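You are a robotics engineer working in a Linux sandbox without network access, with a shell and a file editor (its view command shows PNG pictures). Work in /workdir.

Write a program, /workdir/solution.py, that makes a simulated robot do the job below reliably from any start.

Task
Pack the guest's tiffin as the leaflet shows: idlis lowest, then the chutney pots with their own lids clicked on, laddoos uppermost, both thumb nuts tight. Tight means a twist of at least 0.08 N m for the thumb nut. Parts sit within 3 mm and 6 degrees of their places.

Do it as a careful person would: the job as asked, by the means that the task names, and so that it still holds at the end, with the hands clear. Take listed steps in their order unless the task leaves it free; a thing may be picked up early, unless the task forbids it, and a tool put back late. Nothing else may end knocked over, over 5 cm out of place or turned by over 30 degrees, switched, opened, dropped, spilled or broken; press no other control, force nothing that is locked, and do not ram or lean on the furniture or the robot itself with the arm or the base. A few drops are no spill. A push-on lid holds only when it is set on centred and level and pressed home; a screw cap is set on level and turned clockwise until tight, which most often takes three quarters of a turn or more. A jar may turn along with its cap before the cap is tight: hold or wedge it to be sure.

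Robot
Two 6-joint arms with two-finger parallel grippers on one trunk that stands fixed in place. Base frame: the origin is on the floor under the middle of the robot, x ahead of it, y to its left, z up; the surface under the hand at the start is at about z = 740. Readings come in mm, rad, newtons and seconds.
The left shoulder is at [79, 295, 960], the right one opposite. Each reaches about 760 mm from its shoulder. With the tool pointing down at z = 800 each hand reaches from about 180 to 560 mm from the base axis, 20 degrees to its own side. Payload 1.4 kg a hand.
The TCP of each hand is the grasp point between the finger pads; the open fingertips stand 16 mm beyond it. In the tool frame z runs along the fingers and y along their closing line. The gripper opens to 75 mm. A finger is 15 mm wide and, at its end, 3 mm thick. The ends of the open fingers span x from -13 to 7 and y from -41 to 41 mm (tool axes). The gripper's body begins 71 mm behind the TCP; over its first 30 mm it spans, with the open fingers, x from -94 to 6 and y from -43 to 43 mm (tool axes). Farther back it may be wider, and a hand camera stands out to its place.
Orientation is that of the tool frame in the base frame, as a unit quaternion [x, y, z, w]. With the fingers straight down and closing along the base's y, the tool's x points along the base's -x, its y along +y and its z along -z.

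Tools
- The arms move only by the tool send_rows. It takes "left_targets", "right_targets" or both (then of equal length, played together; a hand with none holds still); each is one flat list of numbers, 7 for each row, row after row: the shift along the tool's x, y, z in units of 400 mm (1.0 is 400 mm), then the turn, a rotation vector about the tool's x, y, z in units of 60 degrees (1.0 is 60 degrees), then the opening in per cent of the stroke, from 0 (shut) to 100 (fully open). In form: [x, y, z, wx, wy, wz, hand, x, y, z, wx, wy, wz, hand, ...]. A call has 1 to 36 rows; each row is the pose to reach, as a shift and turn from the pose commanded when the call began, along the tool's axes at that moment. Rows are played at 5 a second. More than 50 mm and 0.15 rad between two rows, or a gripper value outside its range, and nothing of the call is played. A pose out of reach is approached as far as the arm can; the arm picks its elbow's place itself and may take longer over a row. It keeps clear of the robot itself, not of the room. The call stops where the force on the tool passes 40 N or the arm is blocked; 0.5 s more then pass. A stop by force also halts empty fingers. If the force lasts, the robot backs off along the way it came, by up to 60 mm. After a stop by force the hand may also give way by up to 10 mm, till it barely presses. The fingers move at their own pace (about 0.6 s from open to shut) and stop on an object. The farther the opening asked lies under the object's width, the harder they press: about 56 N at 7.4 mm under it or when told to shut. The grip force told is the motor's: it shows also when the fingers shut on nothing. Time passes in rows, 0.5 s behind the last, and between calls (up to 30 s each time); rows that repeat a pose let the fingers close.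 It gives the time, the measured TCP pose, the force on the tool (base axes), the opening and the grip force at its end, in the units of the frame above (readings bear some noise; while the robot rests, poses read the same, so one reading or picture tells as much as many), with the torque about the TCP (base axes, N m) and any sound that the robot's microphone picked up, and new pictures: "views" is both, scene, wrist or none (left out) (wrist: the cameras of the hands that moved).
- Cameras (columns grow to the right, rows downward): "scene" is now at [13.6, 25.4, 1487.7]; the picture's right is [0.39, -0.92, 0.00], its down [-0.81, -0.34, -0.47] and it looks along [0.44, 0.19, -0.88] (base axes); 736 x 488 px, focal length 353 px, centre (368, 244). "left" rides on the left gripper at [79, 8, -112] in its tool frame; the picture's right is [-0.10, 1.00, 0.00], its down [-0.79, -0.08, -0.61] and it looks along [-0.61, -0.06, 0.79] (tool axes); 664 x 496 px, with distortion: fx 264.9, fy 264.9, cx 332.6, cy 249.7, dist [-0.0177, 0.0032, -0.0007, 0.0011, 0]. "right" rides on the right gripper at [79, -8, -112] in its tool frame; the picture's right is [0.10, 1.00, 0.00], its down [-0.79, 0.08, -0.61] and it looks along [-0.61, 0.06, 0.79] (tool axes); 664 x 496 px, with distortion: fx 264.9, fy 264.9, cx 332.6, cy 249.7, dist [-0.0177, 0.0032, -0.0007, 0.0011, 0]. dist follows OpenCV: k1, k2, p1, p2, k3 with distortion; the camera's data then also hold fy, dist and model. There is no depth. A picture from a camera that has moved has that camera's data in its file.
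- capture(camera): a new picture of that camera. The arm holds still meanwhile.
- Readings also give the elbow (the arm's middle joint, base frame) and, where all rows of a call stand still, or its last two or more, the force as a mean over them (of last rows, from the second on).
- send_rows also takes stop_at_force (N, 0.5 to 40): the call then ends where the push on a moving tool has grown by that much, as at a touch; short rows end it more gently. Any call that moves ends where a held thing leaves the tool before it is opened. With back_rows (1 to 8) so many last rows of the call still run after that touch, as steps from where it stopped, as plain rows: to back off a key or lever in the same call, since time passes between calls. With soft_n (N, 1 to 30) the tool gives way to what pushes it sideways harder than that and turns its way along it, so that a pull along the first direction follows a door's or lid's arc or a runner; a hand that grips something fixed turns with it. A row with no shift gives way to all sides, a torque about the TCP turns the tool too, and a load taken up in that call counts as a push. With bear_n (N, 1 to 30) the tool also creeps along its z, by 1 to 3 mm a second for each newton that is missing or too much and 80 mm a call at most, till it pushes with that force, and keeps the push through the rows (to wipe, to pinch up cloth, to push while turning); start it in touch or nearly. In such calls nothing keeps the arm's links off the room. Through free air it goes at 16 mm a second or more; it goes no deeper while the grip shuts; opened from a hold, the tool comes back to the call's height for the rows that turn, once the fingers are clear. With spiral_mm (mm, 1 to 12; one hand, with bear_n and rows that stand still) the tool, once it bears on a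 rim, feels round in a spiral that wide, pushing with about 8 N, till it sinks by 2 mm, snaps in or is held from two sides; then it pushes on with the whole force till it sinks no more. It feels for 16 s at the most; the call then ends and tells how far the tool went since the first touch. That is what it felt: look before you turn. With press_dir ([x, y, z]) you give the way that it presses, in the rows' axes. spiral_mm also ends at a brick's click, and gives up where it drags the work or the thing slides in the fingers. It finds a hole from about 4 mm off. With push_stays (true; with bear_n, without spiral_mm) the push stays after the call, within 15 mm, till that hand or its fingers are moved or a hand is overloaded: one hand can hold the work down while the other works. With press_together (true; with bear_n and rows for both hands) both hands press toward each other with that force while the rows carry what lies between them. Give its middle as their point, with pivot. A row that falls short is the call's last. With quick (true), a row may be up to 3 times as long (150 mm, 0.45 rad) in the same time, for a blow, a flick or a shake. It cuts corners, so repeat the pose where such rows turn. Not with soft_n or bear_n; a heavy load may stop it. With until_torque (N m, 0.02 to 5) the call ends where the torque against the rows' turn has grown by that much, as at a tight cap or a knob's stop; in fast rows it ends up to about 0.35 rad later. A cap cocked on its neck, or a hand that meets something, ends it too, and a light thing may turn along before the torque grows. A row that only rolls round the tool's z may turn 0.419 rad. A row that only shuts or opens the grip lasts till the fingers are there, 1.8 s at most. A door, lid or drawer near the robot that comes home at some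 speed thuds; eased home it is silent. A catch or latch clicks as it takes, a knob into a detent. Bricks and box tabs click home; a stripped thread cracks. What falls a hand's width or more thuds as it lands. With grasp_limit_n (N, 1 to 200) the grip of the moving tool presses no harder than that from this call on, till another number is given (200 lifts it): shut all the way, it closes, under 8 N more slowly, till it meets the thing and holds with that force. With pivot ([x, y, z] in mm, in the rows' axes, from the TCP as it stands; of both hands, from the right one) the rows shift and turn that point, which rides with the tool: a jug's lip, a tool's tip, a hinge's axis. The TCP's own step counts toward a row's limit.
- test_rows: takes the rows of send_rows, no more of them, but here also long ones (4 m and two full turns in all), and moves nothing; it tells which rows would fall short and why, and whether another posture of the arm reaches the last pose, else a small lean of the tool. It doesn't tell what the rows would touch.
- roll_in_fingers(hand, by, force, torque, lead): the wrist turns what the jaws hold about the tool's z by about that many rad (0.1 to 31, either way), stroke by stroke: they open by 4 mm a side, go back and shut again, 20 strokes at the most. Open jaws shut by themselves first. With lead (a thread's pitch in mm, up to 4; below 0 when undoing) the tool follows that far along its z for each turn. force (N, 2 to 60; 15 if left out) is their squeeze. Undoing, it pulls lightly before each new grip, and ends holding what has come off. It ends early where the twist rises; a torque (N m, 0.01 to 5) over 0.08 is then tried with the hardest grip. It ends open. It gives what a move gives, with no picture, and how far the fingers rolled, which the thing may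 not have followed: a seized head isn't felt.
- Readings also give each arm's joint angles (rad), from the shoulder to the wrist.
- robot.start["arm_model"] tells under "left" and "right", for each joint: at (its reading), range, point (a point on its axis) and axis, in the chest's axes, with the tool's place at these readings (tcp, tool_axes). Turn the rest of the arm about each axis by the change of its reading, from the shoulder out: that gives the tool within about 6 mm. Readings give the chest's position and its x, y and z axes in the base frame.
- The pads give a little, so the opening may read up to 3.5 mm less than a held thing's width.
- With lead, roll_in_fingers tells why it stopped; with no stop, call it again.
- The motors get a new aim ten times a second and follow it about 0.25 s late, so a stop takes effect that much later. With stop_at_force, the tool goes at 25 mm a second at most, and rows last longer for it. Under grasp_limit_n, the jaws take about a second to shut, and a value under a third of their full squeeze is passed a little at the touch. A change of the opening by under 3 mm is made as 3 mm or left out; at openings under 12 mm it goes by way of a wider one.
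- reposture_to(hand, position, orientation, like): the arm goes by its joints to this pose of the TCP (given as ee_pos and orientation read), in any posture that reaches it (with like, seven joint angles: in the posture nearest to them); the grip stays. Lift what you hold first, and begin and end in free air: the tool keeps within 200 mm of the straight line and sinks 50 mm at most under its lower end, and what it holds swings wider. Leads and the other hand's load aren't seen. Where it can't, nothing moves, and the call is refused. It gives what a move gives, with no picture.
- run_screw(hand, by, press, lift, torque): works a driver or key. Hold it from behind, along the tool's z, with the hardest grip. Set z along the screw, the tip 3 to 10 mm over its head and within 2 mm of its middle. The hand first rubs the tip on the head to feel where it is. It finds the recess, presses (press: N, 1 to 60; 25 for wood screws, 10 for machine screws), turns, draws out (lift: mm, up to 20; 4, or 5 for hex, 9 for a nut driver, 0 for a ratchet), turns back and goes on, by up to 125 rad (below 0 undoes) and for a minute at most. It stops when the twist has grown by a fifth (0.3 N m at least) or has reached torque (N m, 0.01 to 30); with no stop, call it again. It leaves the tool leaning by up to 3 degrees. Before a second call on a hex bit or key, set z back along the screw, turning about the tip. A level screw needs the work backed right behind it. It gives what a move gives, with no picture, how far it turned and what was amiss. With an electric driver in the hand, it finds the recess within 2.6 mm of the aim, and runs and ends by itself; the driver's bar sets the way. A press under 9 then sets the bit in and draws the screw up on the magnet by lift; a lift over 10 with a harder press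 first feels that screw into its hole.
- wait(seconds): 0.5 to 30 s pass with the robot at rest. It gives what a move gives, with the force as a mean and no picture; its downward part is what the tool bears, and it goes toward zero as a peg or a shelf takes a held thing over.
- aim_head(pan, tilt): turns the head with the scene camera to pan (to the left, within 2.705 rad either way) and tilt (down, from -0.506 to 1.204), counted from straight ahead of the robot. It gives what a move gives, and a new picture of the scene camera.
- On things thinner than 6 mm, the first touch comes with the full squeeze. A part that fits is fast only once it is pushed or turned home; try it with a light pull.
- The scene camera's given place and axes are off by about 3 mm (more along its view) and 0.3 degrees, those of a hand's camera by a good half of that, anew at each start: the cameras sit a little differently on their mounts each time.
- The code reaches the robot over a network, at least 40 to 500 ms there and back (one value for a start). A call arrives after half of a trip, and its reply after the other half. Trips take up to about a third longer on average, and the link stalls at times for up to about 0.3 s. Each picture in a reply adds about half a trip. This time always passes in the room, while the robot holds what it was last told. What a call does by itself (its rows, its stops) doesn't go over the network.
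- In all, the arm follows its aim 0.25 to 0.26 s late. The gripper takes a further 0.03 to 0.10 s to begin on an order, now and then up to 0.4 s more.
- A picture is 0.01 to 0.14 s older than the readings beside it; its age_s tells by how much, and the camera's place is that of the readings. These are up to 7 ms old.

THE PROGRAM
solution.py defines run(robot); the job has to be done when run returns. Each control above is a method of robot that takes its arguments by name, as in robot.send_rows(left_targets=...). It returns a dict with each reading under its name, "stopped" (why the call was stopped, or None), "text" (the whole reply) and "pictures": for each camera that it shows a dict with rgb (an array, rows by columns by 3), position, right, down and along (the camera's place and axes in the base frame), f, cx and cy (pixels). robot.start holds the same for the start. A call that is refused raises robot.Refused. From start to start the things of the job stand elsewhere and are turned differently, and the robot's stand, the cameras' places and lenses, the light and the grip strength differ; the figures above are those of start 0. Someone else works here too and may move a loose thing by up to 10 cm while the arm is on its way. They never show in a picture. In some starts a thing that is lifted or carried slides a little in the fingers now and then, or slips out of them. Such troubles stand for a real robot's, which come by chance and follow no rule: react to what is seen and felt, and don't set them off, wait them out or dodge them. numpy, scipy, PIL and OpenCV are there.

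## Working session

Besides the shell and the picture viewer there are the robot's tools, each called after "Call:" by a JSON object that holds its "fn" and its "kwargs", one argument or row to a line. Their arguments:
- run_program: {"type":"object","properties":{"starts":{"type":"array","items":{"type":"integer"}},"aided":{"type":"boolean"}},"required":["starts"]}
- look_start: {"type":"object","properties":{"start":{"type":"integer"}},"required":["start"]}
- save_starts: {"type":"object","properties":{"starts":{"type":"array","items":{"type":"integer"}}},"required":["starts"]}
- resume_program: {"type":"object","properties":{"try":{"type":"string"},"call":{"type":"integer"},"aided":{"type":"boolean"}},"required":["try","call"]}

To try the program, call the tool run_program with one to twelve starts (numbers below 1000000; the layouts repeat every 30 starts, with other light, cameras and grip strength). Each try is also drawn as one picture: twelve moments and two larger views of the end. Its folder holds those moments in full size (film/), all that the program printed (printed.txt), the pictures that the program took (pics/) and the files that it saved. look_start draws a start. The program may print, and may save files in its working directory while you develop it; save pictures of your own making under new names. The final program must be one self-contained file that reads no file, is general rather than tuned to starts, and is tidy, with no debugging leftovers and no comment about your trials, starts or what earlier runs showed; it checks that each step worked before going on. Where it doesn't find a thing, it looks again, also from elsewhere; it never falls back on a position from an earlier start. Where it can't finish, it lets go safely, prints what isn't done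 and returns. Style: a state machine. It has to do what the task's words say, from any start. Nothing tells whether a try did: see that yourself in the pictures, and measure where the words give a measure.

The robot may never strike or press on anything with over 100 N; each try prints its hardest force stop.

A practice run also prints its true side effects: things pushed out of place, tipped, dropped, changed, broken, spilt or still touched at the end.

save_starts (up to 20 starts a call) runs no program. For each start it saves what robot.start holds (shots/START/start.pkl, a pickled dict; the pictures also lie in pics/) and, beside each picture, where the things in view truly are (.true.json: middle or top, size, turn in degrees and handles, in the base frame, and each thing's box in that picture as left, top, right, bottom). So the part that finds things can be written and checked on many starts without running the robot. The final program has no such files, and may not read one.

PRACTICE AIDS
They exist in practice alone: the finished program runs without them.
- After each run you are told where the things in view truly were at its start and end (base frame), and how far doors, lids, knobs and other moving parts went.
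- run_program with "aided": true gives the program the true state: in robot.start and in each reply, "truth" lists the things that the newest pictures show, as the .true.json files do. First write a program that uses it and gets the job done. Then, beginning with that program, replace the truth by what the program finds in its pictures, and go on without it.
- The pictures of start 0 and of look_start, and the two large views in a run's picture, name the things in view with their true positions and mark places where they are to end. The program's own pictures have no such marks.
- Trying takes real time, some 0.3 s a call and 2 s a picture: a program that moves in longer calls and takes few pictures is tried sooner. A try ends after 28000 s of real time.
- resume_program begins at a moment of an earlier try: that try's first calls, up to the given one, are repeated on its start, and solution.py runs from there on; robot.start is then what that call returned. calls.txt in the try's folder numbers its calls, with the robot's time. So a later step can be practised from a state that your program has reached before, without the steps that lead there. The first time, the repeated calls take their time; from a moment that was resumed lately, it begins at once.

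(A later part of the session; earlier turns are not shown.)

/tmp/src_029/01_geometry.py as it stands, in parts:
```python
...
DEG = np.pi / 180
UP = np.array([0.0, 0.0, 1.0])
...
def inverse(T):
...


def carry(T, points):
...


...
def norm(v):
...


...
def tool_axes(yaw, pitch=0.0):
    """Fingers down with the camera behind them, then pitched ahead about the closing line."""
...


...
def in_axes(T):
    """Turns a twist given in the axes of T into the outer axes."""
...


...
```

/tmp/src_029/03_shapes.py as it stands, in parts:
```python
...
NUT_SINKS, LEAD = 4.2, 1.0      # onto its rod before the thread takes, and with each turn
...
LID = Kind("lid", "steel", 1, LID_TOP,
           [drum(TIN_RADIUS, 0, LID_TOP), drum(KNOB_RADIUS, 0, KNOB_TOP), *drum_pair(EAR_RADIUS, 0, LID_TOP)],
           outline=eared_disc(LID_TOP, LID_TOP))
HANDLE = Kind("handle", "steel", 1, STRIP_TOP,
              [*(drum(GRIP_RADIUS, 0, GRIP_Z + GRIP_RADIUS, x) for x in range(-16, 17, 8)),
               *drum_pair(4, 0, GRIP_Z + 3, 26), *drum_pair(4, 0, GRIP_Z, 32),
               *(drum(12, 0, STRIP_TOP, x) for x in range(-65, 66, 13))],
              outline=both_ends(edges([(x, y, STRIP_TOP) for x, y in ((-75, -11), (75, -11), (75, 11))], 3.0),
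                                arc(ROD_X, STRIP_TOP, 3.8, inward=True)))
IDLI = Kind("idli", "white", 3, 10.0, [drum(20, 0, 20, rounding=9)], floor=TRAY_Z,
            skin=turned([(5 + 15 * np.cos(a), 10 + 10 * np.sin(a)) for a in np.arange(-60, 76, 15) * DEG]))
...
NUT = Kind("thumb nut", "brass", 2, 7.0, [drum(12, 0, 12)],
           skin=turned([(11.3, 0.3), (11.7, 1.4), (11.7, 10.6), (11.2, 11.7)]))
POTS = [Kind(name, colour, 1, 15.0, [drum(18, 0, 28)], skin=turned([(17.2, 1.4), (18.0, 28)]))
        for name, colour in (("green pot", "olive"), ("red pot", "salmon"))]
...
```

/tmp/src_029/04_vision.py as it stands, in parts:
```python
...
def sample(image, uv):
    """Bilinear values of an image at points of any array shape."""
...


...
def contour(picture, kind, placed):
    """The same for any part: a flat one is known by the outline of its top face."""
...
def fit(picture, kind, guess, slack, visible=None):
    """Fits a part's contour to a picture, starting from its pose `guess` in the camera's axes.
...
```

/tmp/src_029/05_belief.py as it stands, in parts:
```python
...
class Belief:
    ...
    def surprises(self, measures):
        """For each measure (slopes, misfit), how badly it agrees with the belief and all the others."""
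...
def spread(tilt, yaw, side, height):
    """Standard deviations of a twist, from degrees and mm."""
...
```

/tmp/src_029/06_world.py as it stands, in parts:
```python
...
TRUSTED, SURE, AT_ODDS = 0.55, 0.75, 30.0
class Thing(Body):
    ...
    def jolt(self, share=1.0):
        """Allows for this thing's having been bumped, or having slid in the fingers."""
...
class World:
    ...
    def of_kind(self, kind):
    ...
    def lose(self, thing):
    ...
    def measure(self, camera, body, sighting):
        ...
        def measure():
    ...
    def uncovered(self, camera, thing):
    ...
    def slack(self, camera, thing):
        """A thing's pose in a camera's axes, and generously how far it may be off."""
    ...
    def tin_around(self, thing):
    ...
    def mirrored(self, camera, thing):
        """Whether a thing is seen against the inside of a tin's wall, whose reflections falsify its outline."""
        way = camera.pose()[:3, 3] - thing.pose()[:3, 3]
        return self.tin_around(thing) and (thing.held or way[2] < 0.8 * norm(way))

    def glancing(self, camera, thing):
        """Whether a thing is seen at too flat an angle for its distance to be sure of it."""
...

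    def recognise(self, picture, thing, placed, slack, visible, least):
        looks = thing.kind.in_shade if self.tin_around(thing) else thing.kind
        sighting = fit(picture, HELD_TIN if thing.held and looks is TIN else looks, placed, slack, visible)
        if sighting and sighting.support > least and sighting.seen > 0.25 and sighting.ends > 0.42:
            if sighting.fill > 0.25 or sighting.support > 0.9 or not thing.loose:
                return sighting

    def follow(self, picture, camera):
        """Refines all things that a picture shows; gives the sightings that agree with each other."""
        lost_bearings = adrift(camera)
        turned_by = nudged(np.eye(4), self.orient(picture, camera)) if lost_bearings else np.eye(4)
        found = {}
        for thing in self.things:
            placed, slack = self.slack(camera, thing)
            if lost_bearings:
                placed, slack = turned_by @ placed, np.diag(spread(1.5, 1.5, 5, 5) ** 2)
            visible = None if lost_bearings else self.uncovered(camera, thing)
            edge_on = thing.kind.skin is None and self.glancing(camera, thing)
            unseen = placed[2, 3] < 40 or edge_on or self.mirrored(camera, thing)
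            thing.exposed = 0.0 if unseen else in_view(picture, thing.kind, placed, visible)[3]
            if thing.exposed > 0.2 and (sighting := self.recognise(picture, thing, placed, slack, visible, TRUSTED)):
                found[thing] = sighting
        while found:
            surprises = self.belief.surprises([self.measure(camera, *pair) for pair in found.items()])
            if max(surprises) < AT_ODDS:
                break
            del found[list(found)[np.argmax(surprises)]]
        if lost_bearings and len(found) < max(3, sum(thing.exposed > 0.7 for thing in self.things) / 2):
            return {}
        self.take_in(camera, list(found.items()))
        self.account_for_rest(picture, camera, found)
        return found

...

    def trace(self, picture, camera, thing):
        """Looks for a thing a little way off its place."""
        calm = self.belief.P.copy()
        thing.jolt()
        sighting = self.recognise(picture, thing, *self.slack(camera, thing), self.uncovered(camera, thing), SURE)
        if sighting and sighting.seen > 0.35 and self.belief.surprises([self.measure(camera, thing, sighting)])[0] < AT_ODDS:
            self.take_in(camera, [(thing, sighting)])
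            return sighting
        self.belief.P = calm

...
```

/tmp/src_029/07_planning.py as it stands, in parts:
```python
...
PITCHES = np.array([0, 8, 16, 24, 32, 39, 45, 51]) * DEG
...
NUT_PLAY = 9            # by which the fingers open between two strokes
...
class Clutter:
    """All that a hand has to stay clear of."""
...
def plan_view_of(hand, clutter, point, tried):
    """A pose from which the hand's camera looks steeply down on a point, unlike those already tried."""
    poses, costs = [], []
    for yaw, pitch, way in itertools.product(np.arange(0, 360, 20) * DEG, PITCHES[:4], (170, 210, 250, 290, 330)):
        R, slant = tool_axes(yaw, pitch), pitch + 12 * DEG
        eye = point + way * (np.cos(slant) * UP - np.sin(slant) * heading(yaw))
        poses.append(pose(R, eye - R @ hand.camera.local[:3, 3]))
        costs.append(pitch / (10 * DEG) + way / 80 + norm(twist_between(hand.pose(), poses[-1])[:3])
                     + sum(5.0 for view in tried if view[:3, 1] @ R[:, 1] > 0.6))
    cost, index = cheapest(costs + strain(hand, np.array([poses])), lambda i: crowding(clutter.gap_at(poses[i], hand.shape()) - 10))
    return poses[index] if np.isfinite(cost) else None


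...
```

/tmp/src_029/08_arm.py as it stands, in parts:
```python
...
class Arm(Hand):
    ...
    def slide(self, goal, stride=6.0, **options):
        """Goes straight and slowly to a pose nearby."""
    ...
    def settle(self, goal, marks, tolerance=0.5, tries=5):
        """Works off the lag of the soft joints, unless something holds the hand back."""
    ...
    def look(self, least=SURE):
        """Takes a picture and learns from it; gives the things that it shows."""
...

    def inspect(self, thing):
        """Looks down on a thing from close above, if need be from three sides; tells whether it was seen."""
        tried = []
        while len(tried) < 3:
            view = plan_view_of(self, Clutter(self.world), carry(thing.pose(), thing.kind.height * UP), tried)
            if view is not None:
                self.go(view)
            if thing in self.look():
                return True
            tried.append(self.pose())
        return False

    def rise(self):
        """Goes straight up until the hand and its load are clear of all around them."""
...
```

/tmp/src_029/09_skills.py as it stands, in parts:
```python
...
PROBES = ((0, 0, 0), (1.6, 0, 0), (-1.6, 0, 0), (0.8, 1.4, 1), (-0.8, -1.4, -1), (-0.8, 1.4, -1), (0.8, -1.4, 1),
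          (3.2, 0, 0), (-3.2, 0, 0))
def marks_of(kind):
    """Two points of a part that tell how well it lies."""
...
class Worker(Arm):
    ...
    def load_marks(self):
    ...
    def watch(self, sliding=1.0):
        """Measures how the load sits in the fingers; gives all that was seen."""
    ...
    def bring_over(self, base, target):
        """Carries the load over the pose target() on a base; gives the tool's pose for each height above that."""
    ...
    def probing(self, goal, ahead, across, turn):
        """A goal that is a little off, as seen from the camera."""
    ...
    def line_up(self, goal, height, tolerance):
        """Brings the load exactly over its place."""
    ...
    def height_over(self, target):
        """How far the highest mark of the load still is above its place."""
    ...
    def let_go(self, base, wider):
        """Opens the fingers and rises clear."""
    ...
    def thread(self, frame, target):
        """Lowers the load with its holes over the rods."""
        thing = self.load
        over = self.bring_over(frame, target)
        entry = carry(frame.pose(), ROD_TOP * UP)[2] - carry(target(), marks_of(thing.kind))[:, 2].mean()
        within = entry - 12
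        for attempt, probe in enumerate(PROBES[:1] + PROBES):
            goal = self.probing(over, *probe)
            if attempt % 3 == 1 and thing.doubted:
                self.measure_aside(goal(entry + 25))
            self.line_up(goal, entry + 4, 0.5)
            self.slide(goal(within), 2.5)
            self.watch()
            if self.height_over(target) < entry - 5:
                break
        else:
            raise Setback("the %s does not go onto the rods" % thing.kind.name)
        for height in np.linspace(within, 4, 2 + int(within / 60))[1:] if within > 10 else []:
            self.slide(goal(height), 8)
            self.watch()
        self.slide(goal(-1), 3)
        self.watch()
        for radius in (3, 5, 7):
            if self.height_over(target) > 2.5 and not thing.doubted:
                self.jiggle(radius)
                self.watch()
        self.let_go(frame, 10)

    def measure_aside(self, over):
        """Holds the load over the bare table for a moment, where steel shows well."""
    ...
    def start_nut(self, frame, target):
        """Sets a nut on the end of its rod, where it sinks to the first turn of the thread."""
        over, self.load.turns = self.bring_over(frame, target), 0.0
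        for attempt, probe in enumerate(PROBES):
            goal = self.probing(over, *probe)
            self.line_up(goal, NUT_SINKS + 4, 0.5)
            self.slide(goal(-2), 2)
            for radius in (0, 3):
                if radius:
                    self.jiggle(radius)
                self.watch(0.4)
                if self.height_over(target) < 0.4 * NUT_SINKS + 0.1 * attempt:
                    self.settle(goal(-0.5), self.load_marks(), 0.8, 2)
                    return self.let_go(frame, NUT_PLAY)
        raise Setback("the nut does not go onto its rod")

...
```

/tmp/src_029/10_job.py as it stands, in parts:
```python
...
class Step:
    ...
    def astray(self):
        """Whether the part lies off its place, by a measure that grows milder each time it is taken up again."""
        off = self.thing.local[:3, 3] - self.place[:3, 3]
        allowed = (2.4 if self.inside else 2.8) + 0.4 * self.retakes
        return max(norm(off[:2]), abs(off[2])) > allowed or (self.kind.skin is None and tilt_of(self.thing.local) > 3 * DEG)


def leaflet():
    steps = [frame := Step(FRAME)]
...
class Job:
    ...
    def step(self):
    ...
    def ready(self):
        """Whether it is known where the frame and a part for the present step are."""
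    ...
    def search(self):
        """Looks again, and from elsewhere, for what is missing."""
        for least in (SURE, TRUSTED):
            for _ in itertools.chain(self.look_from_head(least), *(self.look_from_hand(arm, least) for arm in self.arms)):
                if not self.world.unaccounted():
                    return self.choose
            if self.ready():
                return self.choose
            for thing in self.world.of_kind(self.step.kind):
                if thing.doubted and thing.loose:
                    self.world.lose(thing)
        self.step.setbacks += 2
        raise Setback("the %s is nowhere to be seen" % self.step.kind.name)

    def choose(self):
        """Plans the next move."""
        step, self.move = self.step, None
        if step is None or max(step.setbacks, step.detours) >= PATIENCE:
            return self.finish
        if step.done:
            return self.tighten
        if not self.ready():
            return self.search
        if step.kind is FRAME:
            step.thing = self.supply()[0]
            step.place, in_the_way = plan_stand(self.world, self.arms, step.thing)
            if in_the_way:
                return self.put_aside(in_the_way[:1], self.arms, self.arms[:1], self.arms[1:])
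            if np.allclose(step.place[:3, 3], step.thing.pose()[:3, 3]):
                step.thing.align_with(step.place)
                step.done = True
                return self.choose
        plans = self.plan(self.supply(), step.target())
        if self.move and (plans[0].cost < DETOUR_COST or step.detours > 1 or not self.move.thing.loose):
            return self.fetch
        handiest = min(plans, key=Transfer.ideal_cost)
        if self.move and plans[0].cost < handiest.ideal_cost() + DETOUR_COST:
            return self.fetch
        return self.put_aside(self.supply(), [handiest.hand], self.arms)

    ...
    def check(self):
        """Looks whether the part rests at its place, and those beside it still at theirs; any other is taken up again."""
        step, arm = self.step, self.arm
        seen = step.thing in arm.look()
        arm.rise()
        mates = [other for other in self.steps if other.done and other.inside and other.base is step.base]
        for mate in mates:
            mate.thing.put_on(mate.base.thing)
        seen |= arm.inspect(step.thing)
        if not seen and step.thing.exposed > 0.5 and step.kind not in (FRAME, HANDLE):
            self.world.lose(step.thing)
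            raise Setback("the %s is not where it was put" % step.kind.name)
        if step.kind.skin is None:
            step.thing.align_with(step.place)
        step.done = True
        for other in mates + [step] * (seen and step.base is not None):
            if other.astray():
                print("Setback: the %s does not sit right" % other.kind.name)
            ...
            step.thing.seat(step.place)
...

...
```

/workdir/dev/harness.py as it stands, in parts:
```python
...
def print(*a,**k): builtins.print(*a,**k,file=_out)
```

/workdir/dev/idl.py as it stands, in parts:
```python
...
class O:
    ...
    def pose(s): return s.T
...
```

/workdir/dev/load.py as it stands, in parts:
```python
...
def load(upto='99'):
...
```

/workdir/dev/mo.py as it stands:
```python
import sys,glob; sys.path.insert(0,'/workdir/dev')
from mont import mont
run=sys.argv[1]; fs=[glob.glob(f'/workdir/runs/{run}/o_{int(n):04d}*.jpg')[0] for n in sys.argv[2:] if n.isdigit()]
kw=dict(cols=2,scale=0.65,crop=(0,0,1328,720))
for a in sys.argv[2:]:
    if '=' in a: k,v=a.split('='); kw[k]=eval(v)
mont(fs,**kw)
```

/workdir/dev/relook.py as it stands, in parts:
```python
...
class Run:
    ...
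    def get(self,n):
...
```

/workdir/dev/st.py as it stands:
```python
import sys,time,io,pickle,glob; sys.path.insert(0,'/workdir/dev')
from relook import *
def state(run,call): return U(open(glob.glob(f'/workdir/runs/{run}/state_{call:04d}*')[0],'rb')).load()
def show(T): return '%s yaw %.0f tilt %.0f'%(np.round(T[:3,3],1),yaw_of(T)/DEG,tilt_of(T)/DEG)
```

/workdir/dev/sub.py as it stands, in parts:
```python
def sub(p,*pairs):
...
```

```bash
cd /workdir/dev && export OMP_NUM_THREADS=1 && python3 - <<'E'
from st import *
R=Run('029_start87'); L=R.L
for n in (3,14,49,93,112,118):
    w,cam,p,r=R.get(n); w.follow(p,cam); lens=cam.pose()
    root=in_axes(inverse(lens))*spread(0.4,8,5,3)
    s=fit(p,POTS[0],inverse(lens)@pose(np.eye(3),[198,16,740.]),root@root.T,None)
    _,uv,nn=contour(p,POTS[0],s.placed); c=sample(p.colours,uv-2*nn); r_,g,b=c.T; li=(r_+g+b)/3+3; h=((b-r_)+1j*(g-(r_+b)/2))/li
    print(n,p.white.round(2),'%.2f %.2f'%(s.support,s.fill),np.percentile(h.real,[15,50,85]).round(2),np.percentile(h.imag,[15,50,85]).round(2),np.percentile(li,[15,50,85]).round())
E
grep -n "handle" -A1 ../runs/029_start65/out.txt | cut -c1-210 | sed -n 1,5p;  awk '/== put_in step 16/,/== fetch step 17/' ../runs/029_start65/out.txt | cut -c1-200 | grep -v settle | head -90
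```

```text
3 [0.96 0.97 0.85] 0.71 0.60 [0.05 0.07 0.32] [0.   0.34 0.38] [34. 42. 46.]
14 [0.92 0.92 0.79] 0.98 0.16 [0.09 0.13 0.16] [0.41 0.6  0.83] [16. 25. 37.]
49 [0.92 0.92 0.79] 0.96 0.22 [0.07 0.1  0.15] [0.44 0.59 0.83] [14. 22. 32.]
93 [1.01 1.02 0.87] 1.00 0.31 [0.07 0.11 0.16] [0.45 0.57 0.86] [21. 29. 39.]
112 [1.01 1.02 0.87] 1.00 0.12 [0.11 0.16 0.26] [0.57 0.69 0.93] [16. 22. 29.]
118 [1.01 1.02 0.87] 0.96 0.11 [0.12 0.17 0.25] [0.57 0.66 0.97] [15. 22. 28.]
570:#807 == choose step 16 handle
571:   plan right handle [271.2 102.5 740.2] yaw 18.2 tilt 0.4 pitch 0 to [ 325. -255.  740.] yaw 135.0 tilt 0.0 0.4s
572:#807 == fetch step 16 handle
573-    #809 fingers 32.0 -> 31.6  F 0.1
574:  #811 look 6 handle 0.98/0.93 [271.2 102.5 740.3] yaw 18.2 tilt 0.4 | truth [269. 102. 761.] yaw 18 tilt 0 z [740.0, 783.0]
#838 == put_in step 16 handle
  #841 look 2 handle UNSEEN [371.8  19.3 913.5] yaw 76.3 tilt 1.3 | truth [370.  19. 934.] yaw 76 tilt 1 z [911.0, 957.0] inhand [-0.  0.  0.  0.  0. -0.]
  #843 look 3 handle UNSEEN [372.1  22.4 904.6] yaw 75.5 tilt 0.9 | truth [371.  22. 925.] yaw 75 tilt 1 z [903.0, 948.0] inhand [-0. -0.  0.  0.  0.  0.]
  #847 look 2 handle UNSEEN [372.8  24.  906.9] yaw 75.1 tilt 0.2 | truth [371.  23. 928.] yaw 75 tilt 1 z [905.0, 951.0] inhand [ 0.  0.  0. -0. -0.  0.]
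  #851 look 2 handle UNSEEN [371.5  25.8 912.4] yaw 76.2 tilt 0.2 | truth [369.  26. 934.] yaw 76 tilt 1 z [910.0, 957.0] inhand [ 0. -0.  0. -0. -0.  0.]
  #856 look 2 handle UNSEEN [371.4  22.6 891.1] yaw 76.3 tilt 0.4 | truth [370.  22. 912.] yaw 76 tilt 0 z [890.0, 934.0] inhand [ 0. -0.  0.  0.  0.  0.]
  #858 look 2 handle UNSEEN [371.7  23.3 889.8] yaw 76.2 tilt 0.2 | truth [370.  23. 912.] yaw 76 tilt 0 z [889.0, 934.0] inhand [0. 0. 0. 0. 0. 0.]
    #860 fingers 24.0 -> 24.0  F 0.0
#861 == check step 16 handle
  #862 look 2 handle UNSEEN [371.6  23.  887.7] yaw 76.2 tilt 0.2 | truth [370.  23. 912.] yaw 76 tilt 0 z [889.0, 934.0]
  #865 look 2 handle UNSEEN [371.4  23.2 887.7] yaw 76.3 tilt 0.2 | truth [370.  23. 912.] yaw 76 tilt 0 z [889.0, 934.0]
  #867 look 3 handle 0.72/0.53 [372.1  27.1 890.1] yaw 73.5 tilt 6.6 | truth [370.  23. 912.] yaw 76 tilt 0 z [889.0, 934.0]
   RESULT handle [ -3.9  -0.9 150.6] yaw -2.9 tilt 6.6 off [-3.9 -0.9  0.2]
Setback: the handle does not sit right
#867 == choose step 16 handle
   plan left handle [372.1  27.1 890.1] yaw -106.5 tilt 6.6 pitch 24 to [372.   23.1 889.8] yaw -103.7 tilt 0.1 0.4s
#867 == fetch step 16 handle
    #869 fingers 18.0 -> 17.8  F 0.0
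  #871 look 4 handle UNSEEN [372.2  27.  890.1] yaw -106.5 tilt 6.6 | truth [370.  23. 912.] yaw 76 tilt 0 z [889.0, 934.0]
  #873 look 3 handle UNSEEN [372.1  26.9 890. ] yaw -106.5 tilt 6.6 | truth [370.  23. 912.] yaw 76 tilt 0 z [889.0, 934.0]
    #876 fingers 0.0 -> 13.2  F 45.9
  #879 look 3 handle UNSEEN [374.6  26.9 902.2] yaw -105.9 tilt 6.1 | truth [370.  23. 924.] yaw 75 tilt 2 z [901.0, 946.0] inhand [ 0. -0. -0.  0.  0.  0.]
#880 == put_in step 16 handle
  #882 look 3 handle UNSEEN [371.3  23.6 919.1] yaw -104.1 tilt 0.8 | truth [368.  17. 941.] yaw 76 tilt 6 z [911.0, 970.0] inhand [ 0. -0. -0.  0.  0.  0.]
  #884 look 3 handle UNSEEN [372.7  21.8 910.5] yaw -104.1 tilt 0.3 | truth [369.  16. 932.] yaw 76 tilt 5 z [904.0, 961.0] inhand [ 0. -0. -0.  0.  0.  0.]
  #888 look 3 handle UNSEEN [372.9  21.5 910.4] yaw -104.4 tilt 0.4 | truth [369.  15. 932.] yaw 75 tilt 5 z [904.0, 961.0] inhand [ 0. -0. -0.  0.  0.  0.]
  #891 look 3 handle UNSEEN [372.9  21.3 910.2] yaw -104.4 tilt 0.5 | truth [369.  15. 932.] yaw 75 tilt 5 z [904.0, 960.0] inhand [ 0. -0. -0.  0.  0.  0.]
  #894 look 3 handle UNSEEN [373.5  20.3 904.9] yaw -104.3 tilt 1.5 | truth [369.  14. 927.] yaw 75 tilt 0 z [905.0, 949.0] inhand [ 0. -0. -0.  0.  0.  0.]
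  #896 look 3 handle UNSEEN [368.8  25.6 910.6] yaw -104.3 tilt 0.9 | truth [365.  18. 932.] yaw 75 tilt 3 z [908.0, 956.0] inhand [ 0. -0. -0.  0.  0.  0.]
  #900 look 3 handle UNSEEN [371.5  23.  908.2] yaw -104.3 tilt 0.3 | truth [367.  15. 930.] yaw 75 tilt 2 z [906.0, 953.0] inhand [ 0. -0. -0.  0.  0.  0.]
  #902 look 3 handle UNSEEN [372.4  21.7 904.8] yaw -104.4 tilt 0.8 | truth [368.  14. 927.] yaw 75 tilt 1 z [905.0, 949.0] inhand [ 0. -0. -0.  0.  0.  0.]
    probe (1.6, 0, 0)
  #904 look 3 handle UNSEEN [370.8  22.4 910.2] yaw -104.4 tilt 0.5 | truth [367.  15. 932.] yaw 75 tilt 2 z [909.0, 955.0] inhand [ 0. -0. -0.  0.  0.  0.]
  #908 look 3 handle UNSEEN [371.2  21.4 909.9] yaw -104.4 tilt 0.5 | truth [367.  14. 931.] yaw 75 tilt 2 z [909.0, 954.0] inhand [ 0. -0. -0.  0.  0.  0.]
  #910 look 3 handle UNSEEN [371.5  19.6 904.7] yaw -104.5 tilt 0.7 | truth [367.  13. 927.] yaw 75 tilt 1 z [905.0, 949.0] inhand [ 0. -0. -0.  0.  0.  0.]
    probe (-1.6, 0, 0)
  #912 look 3 handle UNSEEN [369.6  24.  910.5] yaw -104.6 tilt 0.5 | truth [366.  16. 932.] yaw 75 tilt 2 z [909.0, 955.0] inhand [ 0. -0. -0.  0.  0.  0.]
  #916 look 3 handle UNSEEN [372.4  24.1 907.3] yaw -104.3 tilt 0.3 | truth [368.  17. 929.] yaw 75 tilt 2 z [906.0, 952.0] inhand [ 0. -0. -0.  0.  0.  0.]
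  #920 look 3 handle UNSEEN [372.8  23.8 908.8] yaw -104.4 tilt 0.1 | truth [369.  16. 930.] yaw 75 tilt 2 z [908.0, 953.0] inhand [ 0. -0. -0.  0.  0.  0.]
  #922 look 3 handle UNSEEN [372.5  23.6 904.7] yaw -104.3 tilt 0.9 | truth [368.  17. 927.] yaw 75 tilt 1 z [905.0, 949.0] inhand [ 0. -0. -0.  0.  0.  0.]
    probe (0.8, 1.4, 1)
  #924 look 3 handle UNSEEN [373.   24.  908.9] yaw -103.6 tilt 1.0 | truth [369.  16. 930.] yaw 76 tilt 3 z [907.0, 954.0] inhand [ 0. -0. -0.  0.  0.  0.]
  #928 look 3 handle UNSEEN [372.7  22.3 907. ] yaw -103.5 tilt 0.4 | truth [368.  14. 928.] yaw 76 tilt 2 z [906.0, 951.0] inhand [ 0. -0. -0.  0.  0.  0.]
  #932 look 3 handle UNSEEN [373.2  21.4 909.6] yaw -103.6 tilt 0.1 | truth [369.  14. 931.] yaw 76 tilt 2 z [909.0, 954.0] inhand [ 0. -0. -0.  0.  0.  0.]
  #934 look 3 handle UNSEEN [373.6  20.4 904.5] yaw -103.6 tilt 1.3 | truth [369.  13. 927.] yaw 76 tilt 1 z [905.0, 949.0] inhand [ 0. -0. -0.  0.  0.  0.]
    probe (-0.8, -1.4, -1)
  #936 look 3 handle UNSEEN [369.8  23.9 909.4] yaw -105.5 tilt 1.1 | truth [366.  16. 931.] yaw 74 tilt 3 z [908.0, 954.0] inhand [ 0. -0. -0.  0.  0.  0.]
  #940 look 3 handle UNSEEN [370.4  24.3 908.5] yaw -105.3 tilt 0.1 | truth [366.  17. 930.] yaw 74 tilt 2 z [908.0, 953.0] inhand [ 0. -0. -0.  0.  0.  0.]
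  #944 look 3 handle UNSEEN [371.   23.8 909.6] yaw -105.4 tilt 0.1 | truth [367.  16. 932.] yaw 74 tilt 2 z [909.0, 954.0] inhand [ 0. -0. -0.  0.  0.  0.]
  #946 look 3 handle UNSEEN [371.4  23.3 904.6] yaw -105.4 tilt 1.2 | truth [367.  16. 927.] yaw 74 tilt 1 z [905.0, 949.0] inhand [ 0. -0. -0.  0.  0.  0.]
    probe (-0.8, 1.4, -1)
  #948 look 3 handle UNSEEN [372.5  23.8 910.1] yaw -105.4 tilt 0.9 | truth [368.  16. 932.] yaw 74 tilt 3 z [909.0, 955.0] inhand [ 0. -0. -0.  0.  0.  0.]
  #952 look 3 handle UNSEEN [373.7  23.3 907.8] yaw -105.5 tilt 0.4 | truth [369.  16. 929.] yaw 74 tilt 2 z [907.0, 952.0] inhand [ 0. -0. -0.  0.  0.  0.]
  #956 look 3 handle UNSEEN [373.7  23.3 907.8] yaw -105.4 tilt 0.1 | truth [369.  16. 930.] yaw 74 tilt 2 z [908.0, 952.0] inhand [ 0. -0. -0.  0.  0.  0.]
  #958 look 3 handle UNSEEN [374.3  21.7 904.4] yaw -105.4 tilt 1.3 | truth [369.  15. 927.] yaw 74 tilt 0 z [905.0, 949.0] inhand [ 0. -0. -0.  0.  0.  0.]
    probe (0.8, -1.4, 1)
  #960 look 3 handle UNSEEN [370.3  24.1 911.3] yaw -103.3 tilt 0.6 | truth [366.  17. 933.] yaw 76 tilt 2 z [910.0, 956.0] inhand [ 0. -0. -0.  0.  0.  0.]
  #964 look 3 handle UNSEEN [371.   22.6 906.1] yaw -103.4 tilt 0.4 | truth [367.  15. 928.] yaw 76 tilt 2 z [905.0, 951.0] inhand [ 0. -0. -0.  0.  0.  0.]
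  #968 look 3 handle UNSEEN [369.8  21.9 908.1] yaw -103.4 tilt 0.2 | truth [366.  14. 930.] yaw 76 tilt 2 z [907.0, 952.0] inhand [ 0. -0. -0.  0.  0.  0.]
  #973 look 4 handle 0.59/0.43 [366.6  11.9 907.4] yaw -103.6 tilt 6.9 | truth [365.  15. 927.] yaw 76 tilt 1 z [905.0, 949.0] inhand [  0.9  -6.2  -0.3 -10.1  -0.7   1.5]
    probe (3.2, 0, 0)
  #975 look 3 handle UNSEEN [371.7  20.4 911.7] yaw -104.1 tilt 0.4 | truth [370.  20. 931.] yaw 76 tilt 6 z [901.0, 961.0] inhand [ 0. -0.  0. -0. -0. -0.]
  #979 look 3 handle UNSEEN [371.4  20.6 905.4] yaw -104.6 tilt 0.4 | truth [370.  20. 925.] yaw 75 tilt 7 z [894.0, 955.0] inhand [ 0.  0.  0.  0. -0. -0.]
  #983 look 3 handle UNSEEN [370.6  19.  907.6] yaw -104.1 tilt 0.2 | truth [369.  19. 927.] yaw 76 tilt 7 z [897.0, 957.0] inhand [ 0. -0. -0. -0. -0.  0.]
  #988 look 4 handle 0.68/0.52 [371.8  21.8 892.8] yaw -104.1 tilt 3.0 | truth [369.  20. 912.] yaw 76 tilt 6 z [883.0, 942.0] inhand [-0.5  3.1  0.2  2.   0.2 -0.3]
  #990 look 3 handle UNSEEN [372.   20.8 892.3] yaw -104.3 tilt 0.4 | truth [370.  20. 912.] yaw 75 tilt 4 z [885.0, 939.0] inhand [ 0. -0.  0. -0. -0. -0.]
  #992 look 3 handle UNSEEN [371.8  20.1 892.1] yaw -104.3 tilt 0.2 | truth [370.  20. 912.] yaw 76 tilt 3 z [886.0, 938.0] inhand [-0.  0. -0.  0.  0. -0.]
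    #994 fingers 24.0 -> 24.0  F 0.0
#995 == check step 16 handle
  #996 look 3 handle UNSEEN [371.3  20.9 889.1] yaw -104.1 tilt 0.2 | truth [370.  21. 911.] yaw 76 tilt 0 z [890.0, 933.0]
  #999 look 5 handle 0.87/0.74 [372.2  20.7 890.2] yaw -104.6 tilt 0.9 | truth [370.  21. 911.] yaw 76 tilt 0 z [890.0, 933.0]
   RESULT handle [  1.8   0.5 150.7] yaw -0.0 tilt 1.0 off [1.8 0.5 0.3]
#999 == choose step 17 thumb nut
   plan left thumb nut [263.9 -74.1 740.6] yaw -0.1 tilt 0.1 pitch 16 to [356.1 -39.5 900.8] yaw -104.6 tilt 0.1 0.8s
#999 == fetch step 17 thumb nut
```

```bash
cd /workdir && awk '/== put_in step 1[78]/,/== choose/' runs/029_start85/out.txt | grep -v settle | sed -e 's/thumb nut//' -e 's/yaw [-0-9.]* //g' | cut -c1-170 | head -75
```

```text
#979 == put_in step 17 
  #981 look 5  0.86/0.46 [311.3  45.4 945.5] tilt 0.4 inhand [-0.   0.1 -0.  -0.2 -0.2  0.1]
  #983 look 4  0.96/0.48 [308.6  43.8 908.8] tilt 0.2 inhand [ 0.  -0.  -0.   0.   0.2  0. ]
  #987 look 4  1.00/0.46 [308.9  43.8 908.4] tilt 0.3 inhand [ 0.  -0.3  0.  -0.2  0.1  0.2]
  #991 look 4  1.00/0.46 [310.4  44.8 908.7] tilt 0.1 inhand [ 0.   0.   0.  -0.2  0.   0.2]
  #996 look 4  0.87/0.48 [309.5  45.4 902.9] tilt 0.6 inhand [ 0.1 -0.   0.  -0.   0.   0.1]
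  #998 look 4  0.83/0.48 [310.1  44.8 898.1] tilt 0.5 inhand [ 0.  -0.1 -0.  -0.1  0.   0.1]
    #1002 fingers 32.2 -> 32.2  F 0.1
#1003 == check step 17 
  #1004 look 4  0.77/1.00 [310.4  45.6 897.9] tilt 1.2
  #1007 look 4  1.00/1.00 [310.8  45.7 898. ] tilt 3.1
   RESULT  [ 65.2  -1.5 158.5] tilt 3.1 off [ 1.1 -1.5 -2.8]
Setback: the  does not sit right
#1007 == choose step 17 
#1021 == put_in step 17 
  #1023 look 5  1.00/0.48 [307.1  44.3 945.1] tilt 0.4 inhand [ 0.1 -0.6  0.  -0.3 -0.   0.3]
  #1025 look 5  1.00/0.48 [308.8  43.4 909.5] tilt 0.7 inhand [ 0.1 -0.4 -0.  -0.1 -0.   0.2]
  #1029 look 5  1.00/0.48 [310.8  45.6 907.6] tilt 0.1 inhand [ 0.1 -0.2 -0.  -0.1 -0.   0.1]
  #1033 look 4  1.00/0.48 [310.6  45.3 908.4] tilt 0.1 inhand [ 0.1 -0.2  0.  -0.1 -0.   0.1]
  #1037 look 6  1.00/0.50 [308.6  45.1 903.7] tilt 0.8 inhand [ 0.1 -0.3 -0.  -0.   0.   0. ]
  #1039 look 5  1.00/0.52 [309.2  45.3 903.3] tilt 1.0 inhand [ 0.  -0.3 -0.  -0.1 -0.   0.1]
    probe (1.6, 0, 0)
  #1041 look 5  1.00/0.50 [309.6  44.6 912.5] tilt 0.3 inhand [ 0.  -0.1 -0.  -0.1 -0.   0.1]
  #1045 look 5  1.00/0.50 [310.1  44.2 908.5] tilt 0.5 inhand [-0.  0. -0.  0. -0.  0.]
  #1049 look 4  1.00/0.48 [309.1  44.  907.9] tilt 0.4 inhand [-0.  0.  0. -0.  0.  0.]
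  #1052 look 5  1.00/0.50 [310.1  43.8 898.7] tilt 0.2 inhand [ 0.1 -0.2 -0.   0.1 -0.   0. ]
    #1056 fingers 32.0 -> 31.8  F 0.0
#1057 == check step 17 
  #1058 look 5  1.00/1.00 [309.9  43.8 898.7] tilt 0.6
  #1061 look 4  0.94/1.00 [310.   43.7 898.5] tilt 1.1
   RESULT  [ 62.6  -0.4 158.9] tilt 1.1 off [-1.5 -0.4 -2.4]
#1061 == choose step 18 
#1072 == put_in step 18 
  #1074 look 4  1.00/0.50 [307.4 -82.5 940.9] tilt 0.7 | truth [304. -82. 947.] tilt 1 z [941.0, 954.0] inhand [-0.  -0.2 -0.  -0.4 -0.2  0.5]
  #1076 look 3  1.00/0.35 [307.8 -81.9 905.4] tilt 0.3 | truth [304. -81. 913.] tilt 0 z [907.0, 919.0] inhand [ 0.   0.   0.  -0.2  0.   0.3]
  #1080 look 4  1.00/0.50 [309.3 -84.6 909.5] tilt 0.5 | truth [306. -83. 917.] tilt 0 z [911.0, 923.0] inhand [-0.  -0.3  0.  -0.2 -0.   0.3]
  #1084 look 3  1.00/0.42 [309.6 -83.  907.2] tilt 0.2 | truth [306. -81. 915.] tilt 1 z [909.0, 921.0] inhand [-0.  -0.3 -0.  -0.2 -0.   0.3]
  #1089 look 3  1.00/0.35 [308.8 -83.1 903.2] tilt 0.6 | truth [305. -82. 911.] tilt 0 z [905.0, 918.0] inhand [ 0.  -0.  -0.  -0.1 -0.   0.1]
  #1091 look 3  1.00/0.33 [309.  -83.3 903.2] tilt 0.7 | truth [305. -82. 911.] tilt 0 z [905.0, 918.0] inhand [-0.  -0.1  0.  -0.   0.   0.1]
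    probe (1.6, 0, 0)
  #1093 look 4  1.00/0.50 [309.2 -83.6 912. ] tilt 0.1 | truth [305. -82. 920.] tilt 1 z [914.0, 927.0] inhand [ 0.  -0.2  0.  -0.1 -0.   0.1]
  #1097 look 3  1.00/0.50 [309.7 -84.9 909.5] tilt 0.3 | truth [306. -83. 918.] tilt 1 z [912.0, 924.0] inhand [-0.  -0.2  0.  -0.1 -0.   0.2]
  #1099 look 3  1.00/0.35 [309.4 -84.4 903. ] tilt 0.3 | truth [305. -82. 912.] tilt 1 z [905.0, 918.0] inhand [-0.  0. -0. -0. -0.  0.]
  #1101 look 3  1.00/0.35 [309.8 -85.  902.7] tilt 0.6 | truth [306. -83. 911.] tilt 1 z [905.0, 917.0] inhand [-0.1 -0.2 -0.  -0.1  0.   0.1]
    probe (-1.6, 0, 0)
  #1103 look 3  1.00/0.42 [307.3 -80.4 909. ] tilt 0.4 | truth [303. -79. 917.] tilt 2 z [911.0, 924.0] inhand [ 0.  0.  0. -0.  0.  0.]
  #1107 look 3  1.00/0.44 [309.4 -81.2 908.9] tilt 0.1 | truth [305. -79. 917.] tilt 1 z [911.0, 924.0] inhand [-0.  -0.1  0.  -0.1 -0.   0.1]
  #1109 look 3  0.94/0.35 [308.9 -80.4 902.8] tilt 0.2 | truth [305. -79. 912.] tilt 1 z [905.0, 918.0] inhand [-0. -0.  0.  0.  0. -0.]
  #1111 look 3  1.00/0.33 [309.7 -81.9 902.6] tilt 1.1 | truth [306. -80. 912.] tilt 0 z [905.0, 918.0] inhand [-0.  -0.2 -0.  -0.1  0.   0.1]
    #1115 fingers 32.0 -> 31.8  F 0.0
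#1116 == check step 18 
  #1117 look 2  UNSEEN [309.1 -81.4 902.9] tilt 0.0 | truth [301. -67. 906.] tilt 90 z [890.0, 923.0]
  #1120 look 0  UNSEEN [309.1 -81.4 902.9] tilt 0.0 | truth [301. -67. 906.] tilt 90 z [890.0, 923.0]
  #1122 look 4  UNSEEN [309.1 -81.6 902.9] tilt 0.0 | truth [301. -67. 906.] tilt 90 z [890.0, 923.0]
  #1125 look 4  UNSEEN [309.1 -81.5 902.9] tilt 0.0 | truth [301. -67. 906.] tilt 90 z [890.0, 923.0]
Setback: the  is not where it was put
#1125 == recover step 18 
    #1126 fingers 32.0 -> 31.8  F 0.1
  #1127 look 4  UNSEEN [318.6   2.8 829.8] tilt 0.2
  #1129 look 4  UNSEEN [318.6   2.9 829.8] tilt 0.2
#1129 == search step 18 
  #1134 look 0  UNSEEN [318.2   2.9 829.8] tilt 0.1
  #1136 look 0  UNSEEN [318.2   2.9 829.8] tilt 0.1
  #1138 look 0  UNSEEN [318.2   2.9 829.8] tilt 0.1
  #1140 look 0  UNSEEN [318.2   2.9 829.8] tilt 0.1
  #1142 look 2  UNSEEN [318.3   2.9 829.8] tilt 0.2
  #1145 look 4  UNSEEN [318.4   2.8 829.9] tilt 0.1
  #1147 look 0  UNSEEN [318.4   2.8 829.9] tilt 0.1
  #1149 look 4  UNSEEN [318.6   2.2 788.7] tilt 0.3
  #1151 look 3  UNSEEN [318.3   2.9 829.9] tilt 0.1
  #1153 look 6  UNSEEN [318.3   2.9 829.9] tilt 0.1
  #1158 look 1  UNSEEN [318.1   2.9 830. ] tilt 0.1
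  #1160 look 0  UNSEEN [318.1   2.9 830. ] tilt 0.1
  #1162 look 0  UNSEEN [318.1   2.9 830. ] tilt 0.1
  #1164 look 1  UNSEEN [318.1   2.9 830. ] tilt 0.1
```

```bash
cd /workdir && cat dev/sub.py && python3 - <<'E'
import sys; sys.path.insert(0,'dev')
from sub import sub
sub('src/06_world.py',
('''        """Whether a thing is seen against the inside of a tin's wall, whose reflections falsify its outline."""
        way = camera.pose()[:3, 3] - thing.pose()[:3, 3]
        return self.tin_around(thing) and (thing.held or way[2] < 0.8 * norm(way))
''','''        """Whether a thing is seen against the inside of a tin's wall, whose reflections falsify its outline."""
        way = camera.pose()[:3, 3] - thing.pose()[:3, 3]
        slant = 17 * DEG if thing.kind is IDLI else 37 * DEG    # white on steel shows only from straight above
        return self.tin_around(thing) and (thing.held or way[2] < np.cos(slant) * norm(way))
'''),
('''        if sighting and sighting.support > least and sighting.seen > 0.25 and sighting.ends > 0.42:
''','''        enough = 0.75 if thing.kind is IDLI and self.tin_around(thing) else 0.25
        if sighting and sighting.support > least and sighting.seen > enough and sighting.ends > 0.42:
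'''),
('''                sighting = self.recognise(picture, thing, *self.slack(camera, thing), self.uncovered(camera, thing), SURE)
                if sighting and sighting.seen > 0.5 and all(norm(carry(camera.pose(), sighting.placed[:3, 3]) - at) > 28 for at in taken):
                    self.missing.remove(thing)
''','''                sighting = not self.mirrored(camera, thing) and self.seek_near(picture, camera, thing)
                if not sighting or sighting.seen < 0.5 or (sighting.fill < 0.25 and thing.kind is not IDLI):
                    continue
                if all(norm(carry(camera.pose(), sighting.placed[:3, 3]) - at) > 28 for at in taken):
                    self.missing.remove(thing)
'''),
('''    def trace(self, picture, camera, thing):
''','''    def seek_near(self, picture, camera, thing):
        return self.recognise(picture, thing, *self.slack(camera, thing), self.uncovered(camera, thing), SURE)

    def trace(self, picture, camera, thing):
'''),
('''        thing.jolt()
        sighting = self.recognise(picture, thing, *self.slack(camera, thing), self.uncovered(camera, thing), SURE)
''','''        thing.jolt()
        sighting = self.seek_near(picture, camera, thing)
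'''))
sub('src/07_planning.py',
('''    for yaw, pitch, way in itertools.product(np.arange(0, 360, 20) * DEG, PITCHES[:4], (170, 210, 250, 290, 330)):
        R, slant = tool_axes(yaw, pitch), pitch + 12 * DEG
''','''    for yaw, slant, way in itertools.product(np.arange(0, 360, 20) * DEG, np.array([0, 5, 12, 20, 28, 36]) * DEG,
                                             (170, 210, 250, 290, 330)):
        R = tool_axes(yaw, slant - 12 * DEG)
'''),
('''costs.append(pitch / (10 * DEG) + way / 80''','''costs.append(slant / (4 * DEG) + way / 80'''))
sub('src/08_arm.py',
('''    def inspect(self, thing):
        """Looks down on a thing from close above, if need be from three sides; tells whether it was seen."""
        tried = []
        while len(tried) < 3:
            view = plan_view_of(self, Clutter(self.world), carry(thing.pose(), thing.kind.height * UP), tried)
''','''    def inspect(self, thing, *tried):
        """Looks down on a thing from close above, if need be from three sides; tells whether it was seen."""
        tried, middle = list(tried), self.world.tin_around(thing) or thing
        while len(tried) < 3:
            view = plan_view_of(self, Clutter(self.world), carry(middle.pose(), thing.kind.height * UP), tried)
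'''))
sub('src/09_skills.py',
('''        within = entry - 12
        for attempt, probe in enumerate(PROBES[:1] + PROBES):
            goal = self.probing(over, *probe)
            if attempt % 3 == 1 and thing.doubted:
                self.measure_aside(goal(entry + 25))
            self.line_up(goal, entry + 4, 0.5)
            self.slide(goal(within), 2.5)
            self.watch()
            if self.height_over(target) < entry - 5:
                break
''','''        within = entry - 12
        for attempt, probe in enumerate(PROBES[:1] + PROBES):
            goal = self.probing(over, *probe)
            self.line_up(goal, entry + 4, 0.5)
            self.slide(goal(within), 2.5)
            seen = thing in self.watch()
            if self.height_over(target) < entry - 5:
                break
            if attempt % 3 == 0 and not seen:
                self.measure_aside(goal(entry + 25))
'''),
('''        over, self.load.turns = self.bring_over(frame, target), 0.0
        for attempt, probe in enumerate(PROBES):
''','''        over, self.load.turns = self.bring_over(frame, target), 0.0
        misses = []     # the heights at which it has met the rod's end tell that better than the pictures do
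        for probe in PROBES + PROBES[:3]:
'''),
('''                if self.height_over(target) < 0.4 * NUT_SINKS + 0.1 * attempt:
                    self.settle(goal(-0.5), self.load_marks(), 0.8, 2)
                    return self.let_go(frame, NUT_PLAY)
''','''                height = self.height_over(target)
                if height < max([0.1 * NUT_SINKS, *(miss - 0.7 * NUT_SINKS for miss in misses)]):
                    self.settle(goal(min(height, -0.5)), self.load_marks(), 0.8, 2)
                    return self.let_go(frame, NUT_PLAY)
            misses.append(min(height, NUT_SINKS + 1))
'''),
('''            self.slide(goal(-2), 2)
            for radius in (0, 3):''','''            self.slide(goal(-3), 2)
            for radius in (0, 3):'''))
sub('src/10_job.py',
('''        off = self.thing.local[:3, 3] - self.place[:3, 3]
        allowed = (2.4 if self.inside else 2.8) + 0.4 * self.retakes
        return''','''        off = self.thing.local[:3, 3] - self.place[:3, 3]
        if self.kind in (HANDLE, NUT):      # these are either on the rods, or far off
            marks = marks_of(self.kind)
            return off[2] > 4 or norm(carry(self.thing.local, marks) - carry(self.place, marks)).max() > 8
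        allowed = (2.2 if self.inside else 2.8) + 0.3 * self.retakes
        return'''),
('''                    return self.choose
            if self.ready():
                return self.choose
            for thing in self.world.of_kind(self.step.kind):
                if thing.doubted and thing.loose:
                    self.world.lose(thing)
        self.step.setbacks += 2
''','''                    return self.choose
            for thing in self.world.of_kind(self.step.kind):
                if thing.doubted and thing.loose and not self.ready():
                    self.world.lose(thing)
        if self.ready():
            return self.choose
        self.step.setbacks += 2
'''),
('''        step.done = True
        for other in mates + [step] * (seen and step.base is not None):
            if other.astray():
''','''        step.done = True
        judged = mates + [step] * (seen and step.base is not None)
        if any(other.astray() for other in judged):
            arm.inspect(step.thing, arm.pose())
        for other in judged:
            if other.astray():
'''),
('''        arm.rise()
        arm.look()
        if self.move and self.move.thing.loose and self.move.thing in self.world.things:
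            arm.inspect(self.move.thing)
''','''        arm.rise()
        arm.look()
        if self.move and self.move.thing in self.world.things:
            if self.move.thing is self.step.thing and not self.move.thing.loose:
                self.move.thing.jolt(0.6)
                return self.check
            arm.inspect(self.move.thing)
'''))
E
sed -n '/def check/,/def tighten/p' src/10_job.py; for a in "76 laddoo is not" "77 lid is not" "64 get down to the red"; do set -- $a; s=$1; shift; grep -B9 -A8 "$*" runs/029_start$s/out.txt | cut -c1-175; echo; done
```

```text
def sub(p,*pairs):
    p='/workdir/'+p; s=open(p).read()
    for a,b in pairs:
        assert s.count(a)==1,(p,a,s.count(a))
        s=s.replace(a,b)
    open(p,'w').write(s)
    def check(self):
        """Looks whether the part rests at its place, and those beside it still at theirs; any other is taken up again."""
        step, arm = self.step, self.arm
        seen = step.thing in arm.look()
        arm.rise()
        mates = [other for other in self.steps if other.done and other.inside and other.base is step.base]
        for mate in mates:
            mate.thing.put_on(mate.base.thing)
        seen |= arm.inspect(step.thing)
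        if not seen and step.thing.exposed > 0.5 and step.kind not in (FRAME, HANDLE):
            self.world.lose(step.thing)
            raise Setback("the %s is not where it was put" % step.kind.name)
        if step.kind.skin is None:
            step.thing.align_with(step.place)
        step.done = True
        judged = mates + [step] * (seen and step.base is not None)
        if any(other.astray() for other in judged):
            arm.inspect(step.thing, arm.pose())
        for other in judged:
            if other.astray():
                print("Setback: the %s does not sit right" % other.kind.name)
                other.done, other.retakes, other.setbacks = False, other.retakes + 1, other.setbacks + 1
        if step.done and step.base is not None and not step.inside:
            step.thing.seat(step.place)
        return self.choose

    def tighten(self):
#491 == check step 10 tin
  #492 look 4 tin 0.93/0.68 [309.4 -29.2 825.4] yaw -89.7 tilt 0.3 | truth [308. -29. 848.] yaw 90 tilt 0 z [825.0, 871.0]
  #495 look 5 tin 0.95/0.68 [309.6 -29.3 825.3] yaw -89.9 tilt 0.1 | truth [308. -29. 848.] yaw 90 tilt 0 z [825.0, 871.0]
   RESULT tin [ 0.1 -0.1 85.8] yaw 0.3 tilt 0.2 off [ 0.1 -0.1  0.4]
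#495 == choose step 11 laddoo
   plan right laddoo [ 422.  -232.1  744.1] yaw 3.1 tilt 0.6 pitch 0 to [290.9 -10.6 828.6] yaw 89.8 tilt 0.2 12.0s
#495 == fetch step 11 laddoo
    #497 fingers 44.0 -> 45.5  F 0.2
  #499 look 3 laddoo UNSEEN [ 422.  -232.1  744.1] yaw 3.1 tilt 0.6 doubted ['laddoo']
Setback: the laddoo is not to be seen
#499 == recover step 11 laddoo
    #500 fingers 50.5 -> 50.8  F 0.1
  #502 look 3 laddoo UNSEEN [ 422.  -232.1  744.1] yaw 3.1 tilt 0.6 doubted ['laddoo']
  #504 look 2 laddoo 1.00/0.92 [ 495.5 -222.4  744. ] yaw -0.0 tilt 0.0 | truth [ 495. -221.  759.] yaw -92 tilt 0 z [744.0, 775.0]
#504 == choose step 11 laddoo
   plan right laddoo [ 424.  -167.   744.1] yaw 3.5 tilt 0.5 pitch 0 to [290.9 -10.6 828.6] yaw 89.8 tilt 0.2 11.5s
#504 == fetch step 11 laddoo
    #505 fingers 44.0 -> 43.6  F 0.1

    settle 1.6 -> 1.6 (0)
    #946 fingers 34.0 -> 33.8  F 0.1
  #948 look 2 lid 0.98/0.95 [550.9  45.4 740. ] yaw 0.2 tilt 0.0 | truth [551.  44. 753.] yaw 0 tilt 0 z [740.0, 765.0]
#948 == choose step 15 lid
   plan right lid [550.9  45.4 740. ] yaw 0.2 tilt 0.0 pitch 32 to [ 355. -375.  740.] yaw 135.0 tilt 0.0 2.4s
#948 == fetch step 15 lid
    #950 fingers 40.0 -> 40.3  F 0.0
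  #952 look 2 lid 1.00/1.00 [551.4  46.  740. ] yaw 0.2 tilt 0.0 | truth [551.  44. 753.] yaw 0 tilt 0 z [740.0, 765.0]
  #954 look 0 lid UNSEEN [551.4  46.  740. ] yaw 0.2 tilt 0.0 doubted ['lid']
Setback: the lid is not to be seen
#954 == recover step 15 lid
    #955 fingers 40.0 -> 40.3  F 0.0
  #957 look 0 lid UNSEEN [551.4  46.  740. ] yaw 0.2 tilt 0.0 doubted ['lid']
  #959 look 2 lid UNSEEN [551.3  46.  740. ] yaw 0.2 tilt 0.0 doubted ['lid']
  #961 look 2 lid UNSEEN [551.3  46.  740. ] yaw 0.2 tilt 0.0 doubted ['lid']
  #963 look 2 lid UNSEEN [551.3  46.  740. ] yaw 0.2 tilt 0.0 doubted ['lid']
#963 == search step 15 lid
#965 == choose step 15 lid

  #46 look 5 red pot 0.98/1.00 [445.8  15.7 740. ] yaw 10.0 tilt 0.0 | truth [445.  15. 754.] yaw 105 tilt 0 z [740.0, 768.0]
#46 == choose step 0 frame
   plan right red pot lid [344.1 -70.5 740. ] yaw -0.2 tilt 0.1 pitch 39 to [550.  30. 740.] yaw 0.0 tilt 0.0 2.9s
#46 == fetch step 0 frame
    #47 fingers 54.0 -> 53.9  F 0.1
  #49 look 12 red pot lid 1.00/1.00 [344.1 -70.4 740. ] yaw -0.3 tilt 0.1
  #51 look 8 red pot lid 1.00/1.00 [344.1 -70.4 740.1] yaw -0.1 tilt 0.1
    settle 2.6 -> 1.3 (1)
    settle 3.7 -> 3.2 (3)
Setback: the fingers do not get down to the red pot lid
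#56 == recover step 0 frame
    #57 fingers 54.0 -> 53.9  F 0.0
  #59 look 10 red pot lid 1.00/1.00 [344.1 -70.4 740.1] yaw -0.0 tilt 0.1
  #61 look 10 red pot lid 1.00/1.00 [344.  -70.4 740.1] yaw 0.0 tilt 0.1
#61 == choose step 0 frame
   plan right red pot lid [344.  -70.4 740.1] yaw 0.0 tilt 0.1 pitch 39 to [550.  30. 740.] yaw 0.0 tilt 0.0 2.1s
#61 == fetch step 0 frame
    #62 fingers 54.0 -> 53.9  F 0.1
```

```bash
cd /workdir && python3 - <<'E'
import sys; sys.path.insert(0,'dev')
from sub import sub
sub('src/06_world.py',
('''        enough = 0.75 if thing.kind is IDLI and self.tin_around(thing) else 0.25
        if sighting and sighting.support > least and sighting.seen > enough and sighting.ends > 0.42:
''','''        if sighting and sighting.support > least and sighting.seen > self.telling(thing) and sighting.ends > 0.42:
'''),
('''    def recognise(self, picture, thing, placed, slack, visible, least):
''','''    def telling(self, thing):
        """The least share of a thing's outline that tells where it is."""
        return 0.75 if thing.kind is IDLI and self.tin_around(thing) else 0.25

    def recognise(self, picture, thing, placed, slack, visible, least):
'''),
('''            if thing.exposed > 0.2 and (sighting := self.recognise(picture, thing, placed, slack, visible, TRUSTED)):
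''','''            if thing.exposed < self.telling(thing) - 0.05:
                thing.exposed = 0.0
            elif sighting := self.recognise(picture, thing, placed, slack, visible, TRUSTED):
'''))
E
cd dev; export OMP_NUM_THREADS=1; python3 mo.py 029_start77 954 957 959 961; python3 - <<'E'
from st import *
R=Run('029_start77')
for n in (952,954,957,959,961,963):
    w,cam,p,r=R.get(n); t=w.of_kind(LID)[0]
    s=fit(p,LID,*w.slack(cam,t),w.uncovered(cam,t))
    print(n,s and '%.2f seen %.2f fill %.2f ends %.2f surprise %.1f'%(s.support,s.seen,s.fill,s.ends,w.belief.surprises([w.measure(cam,t,s)])[0]),[(x['centre'],x['yaw']) for x in r.get('truth',[]) if x['name']=='tiffin lid'])
E
```

```text
952 1.00 seen 1.00 fill 0.94 ends 1.00 surprise 9.1 [([551.0, 44.0, 753.0], 0.0)]
954 None [([476.0, 25.0, 753.0], 0.0)]
957 None [([476.0, 25.0, 753.0], 0.0)]
959 None [([476.0, 25.0, 753.0], 0.0)]
961 None [([476.0, 25.0, 753.0], 0.0)]
963 None [([476.0, 25.0, 753.0], 0.0)]
```

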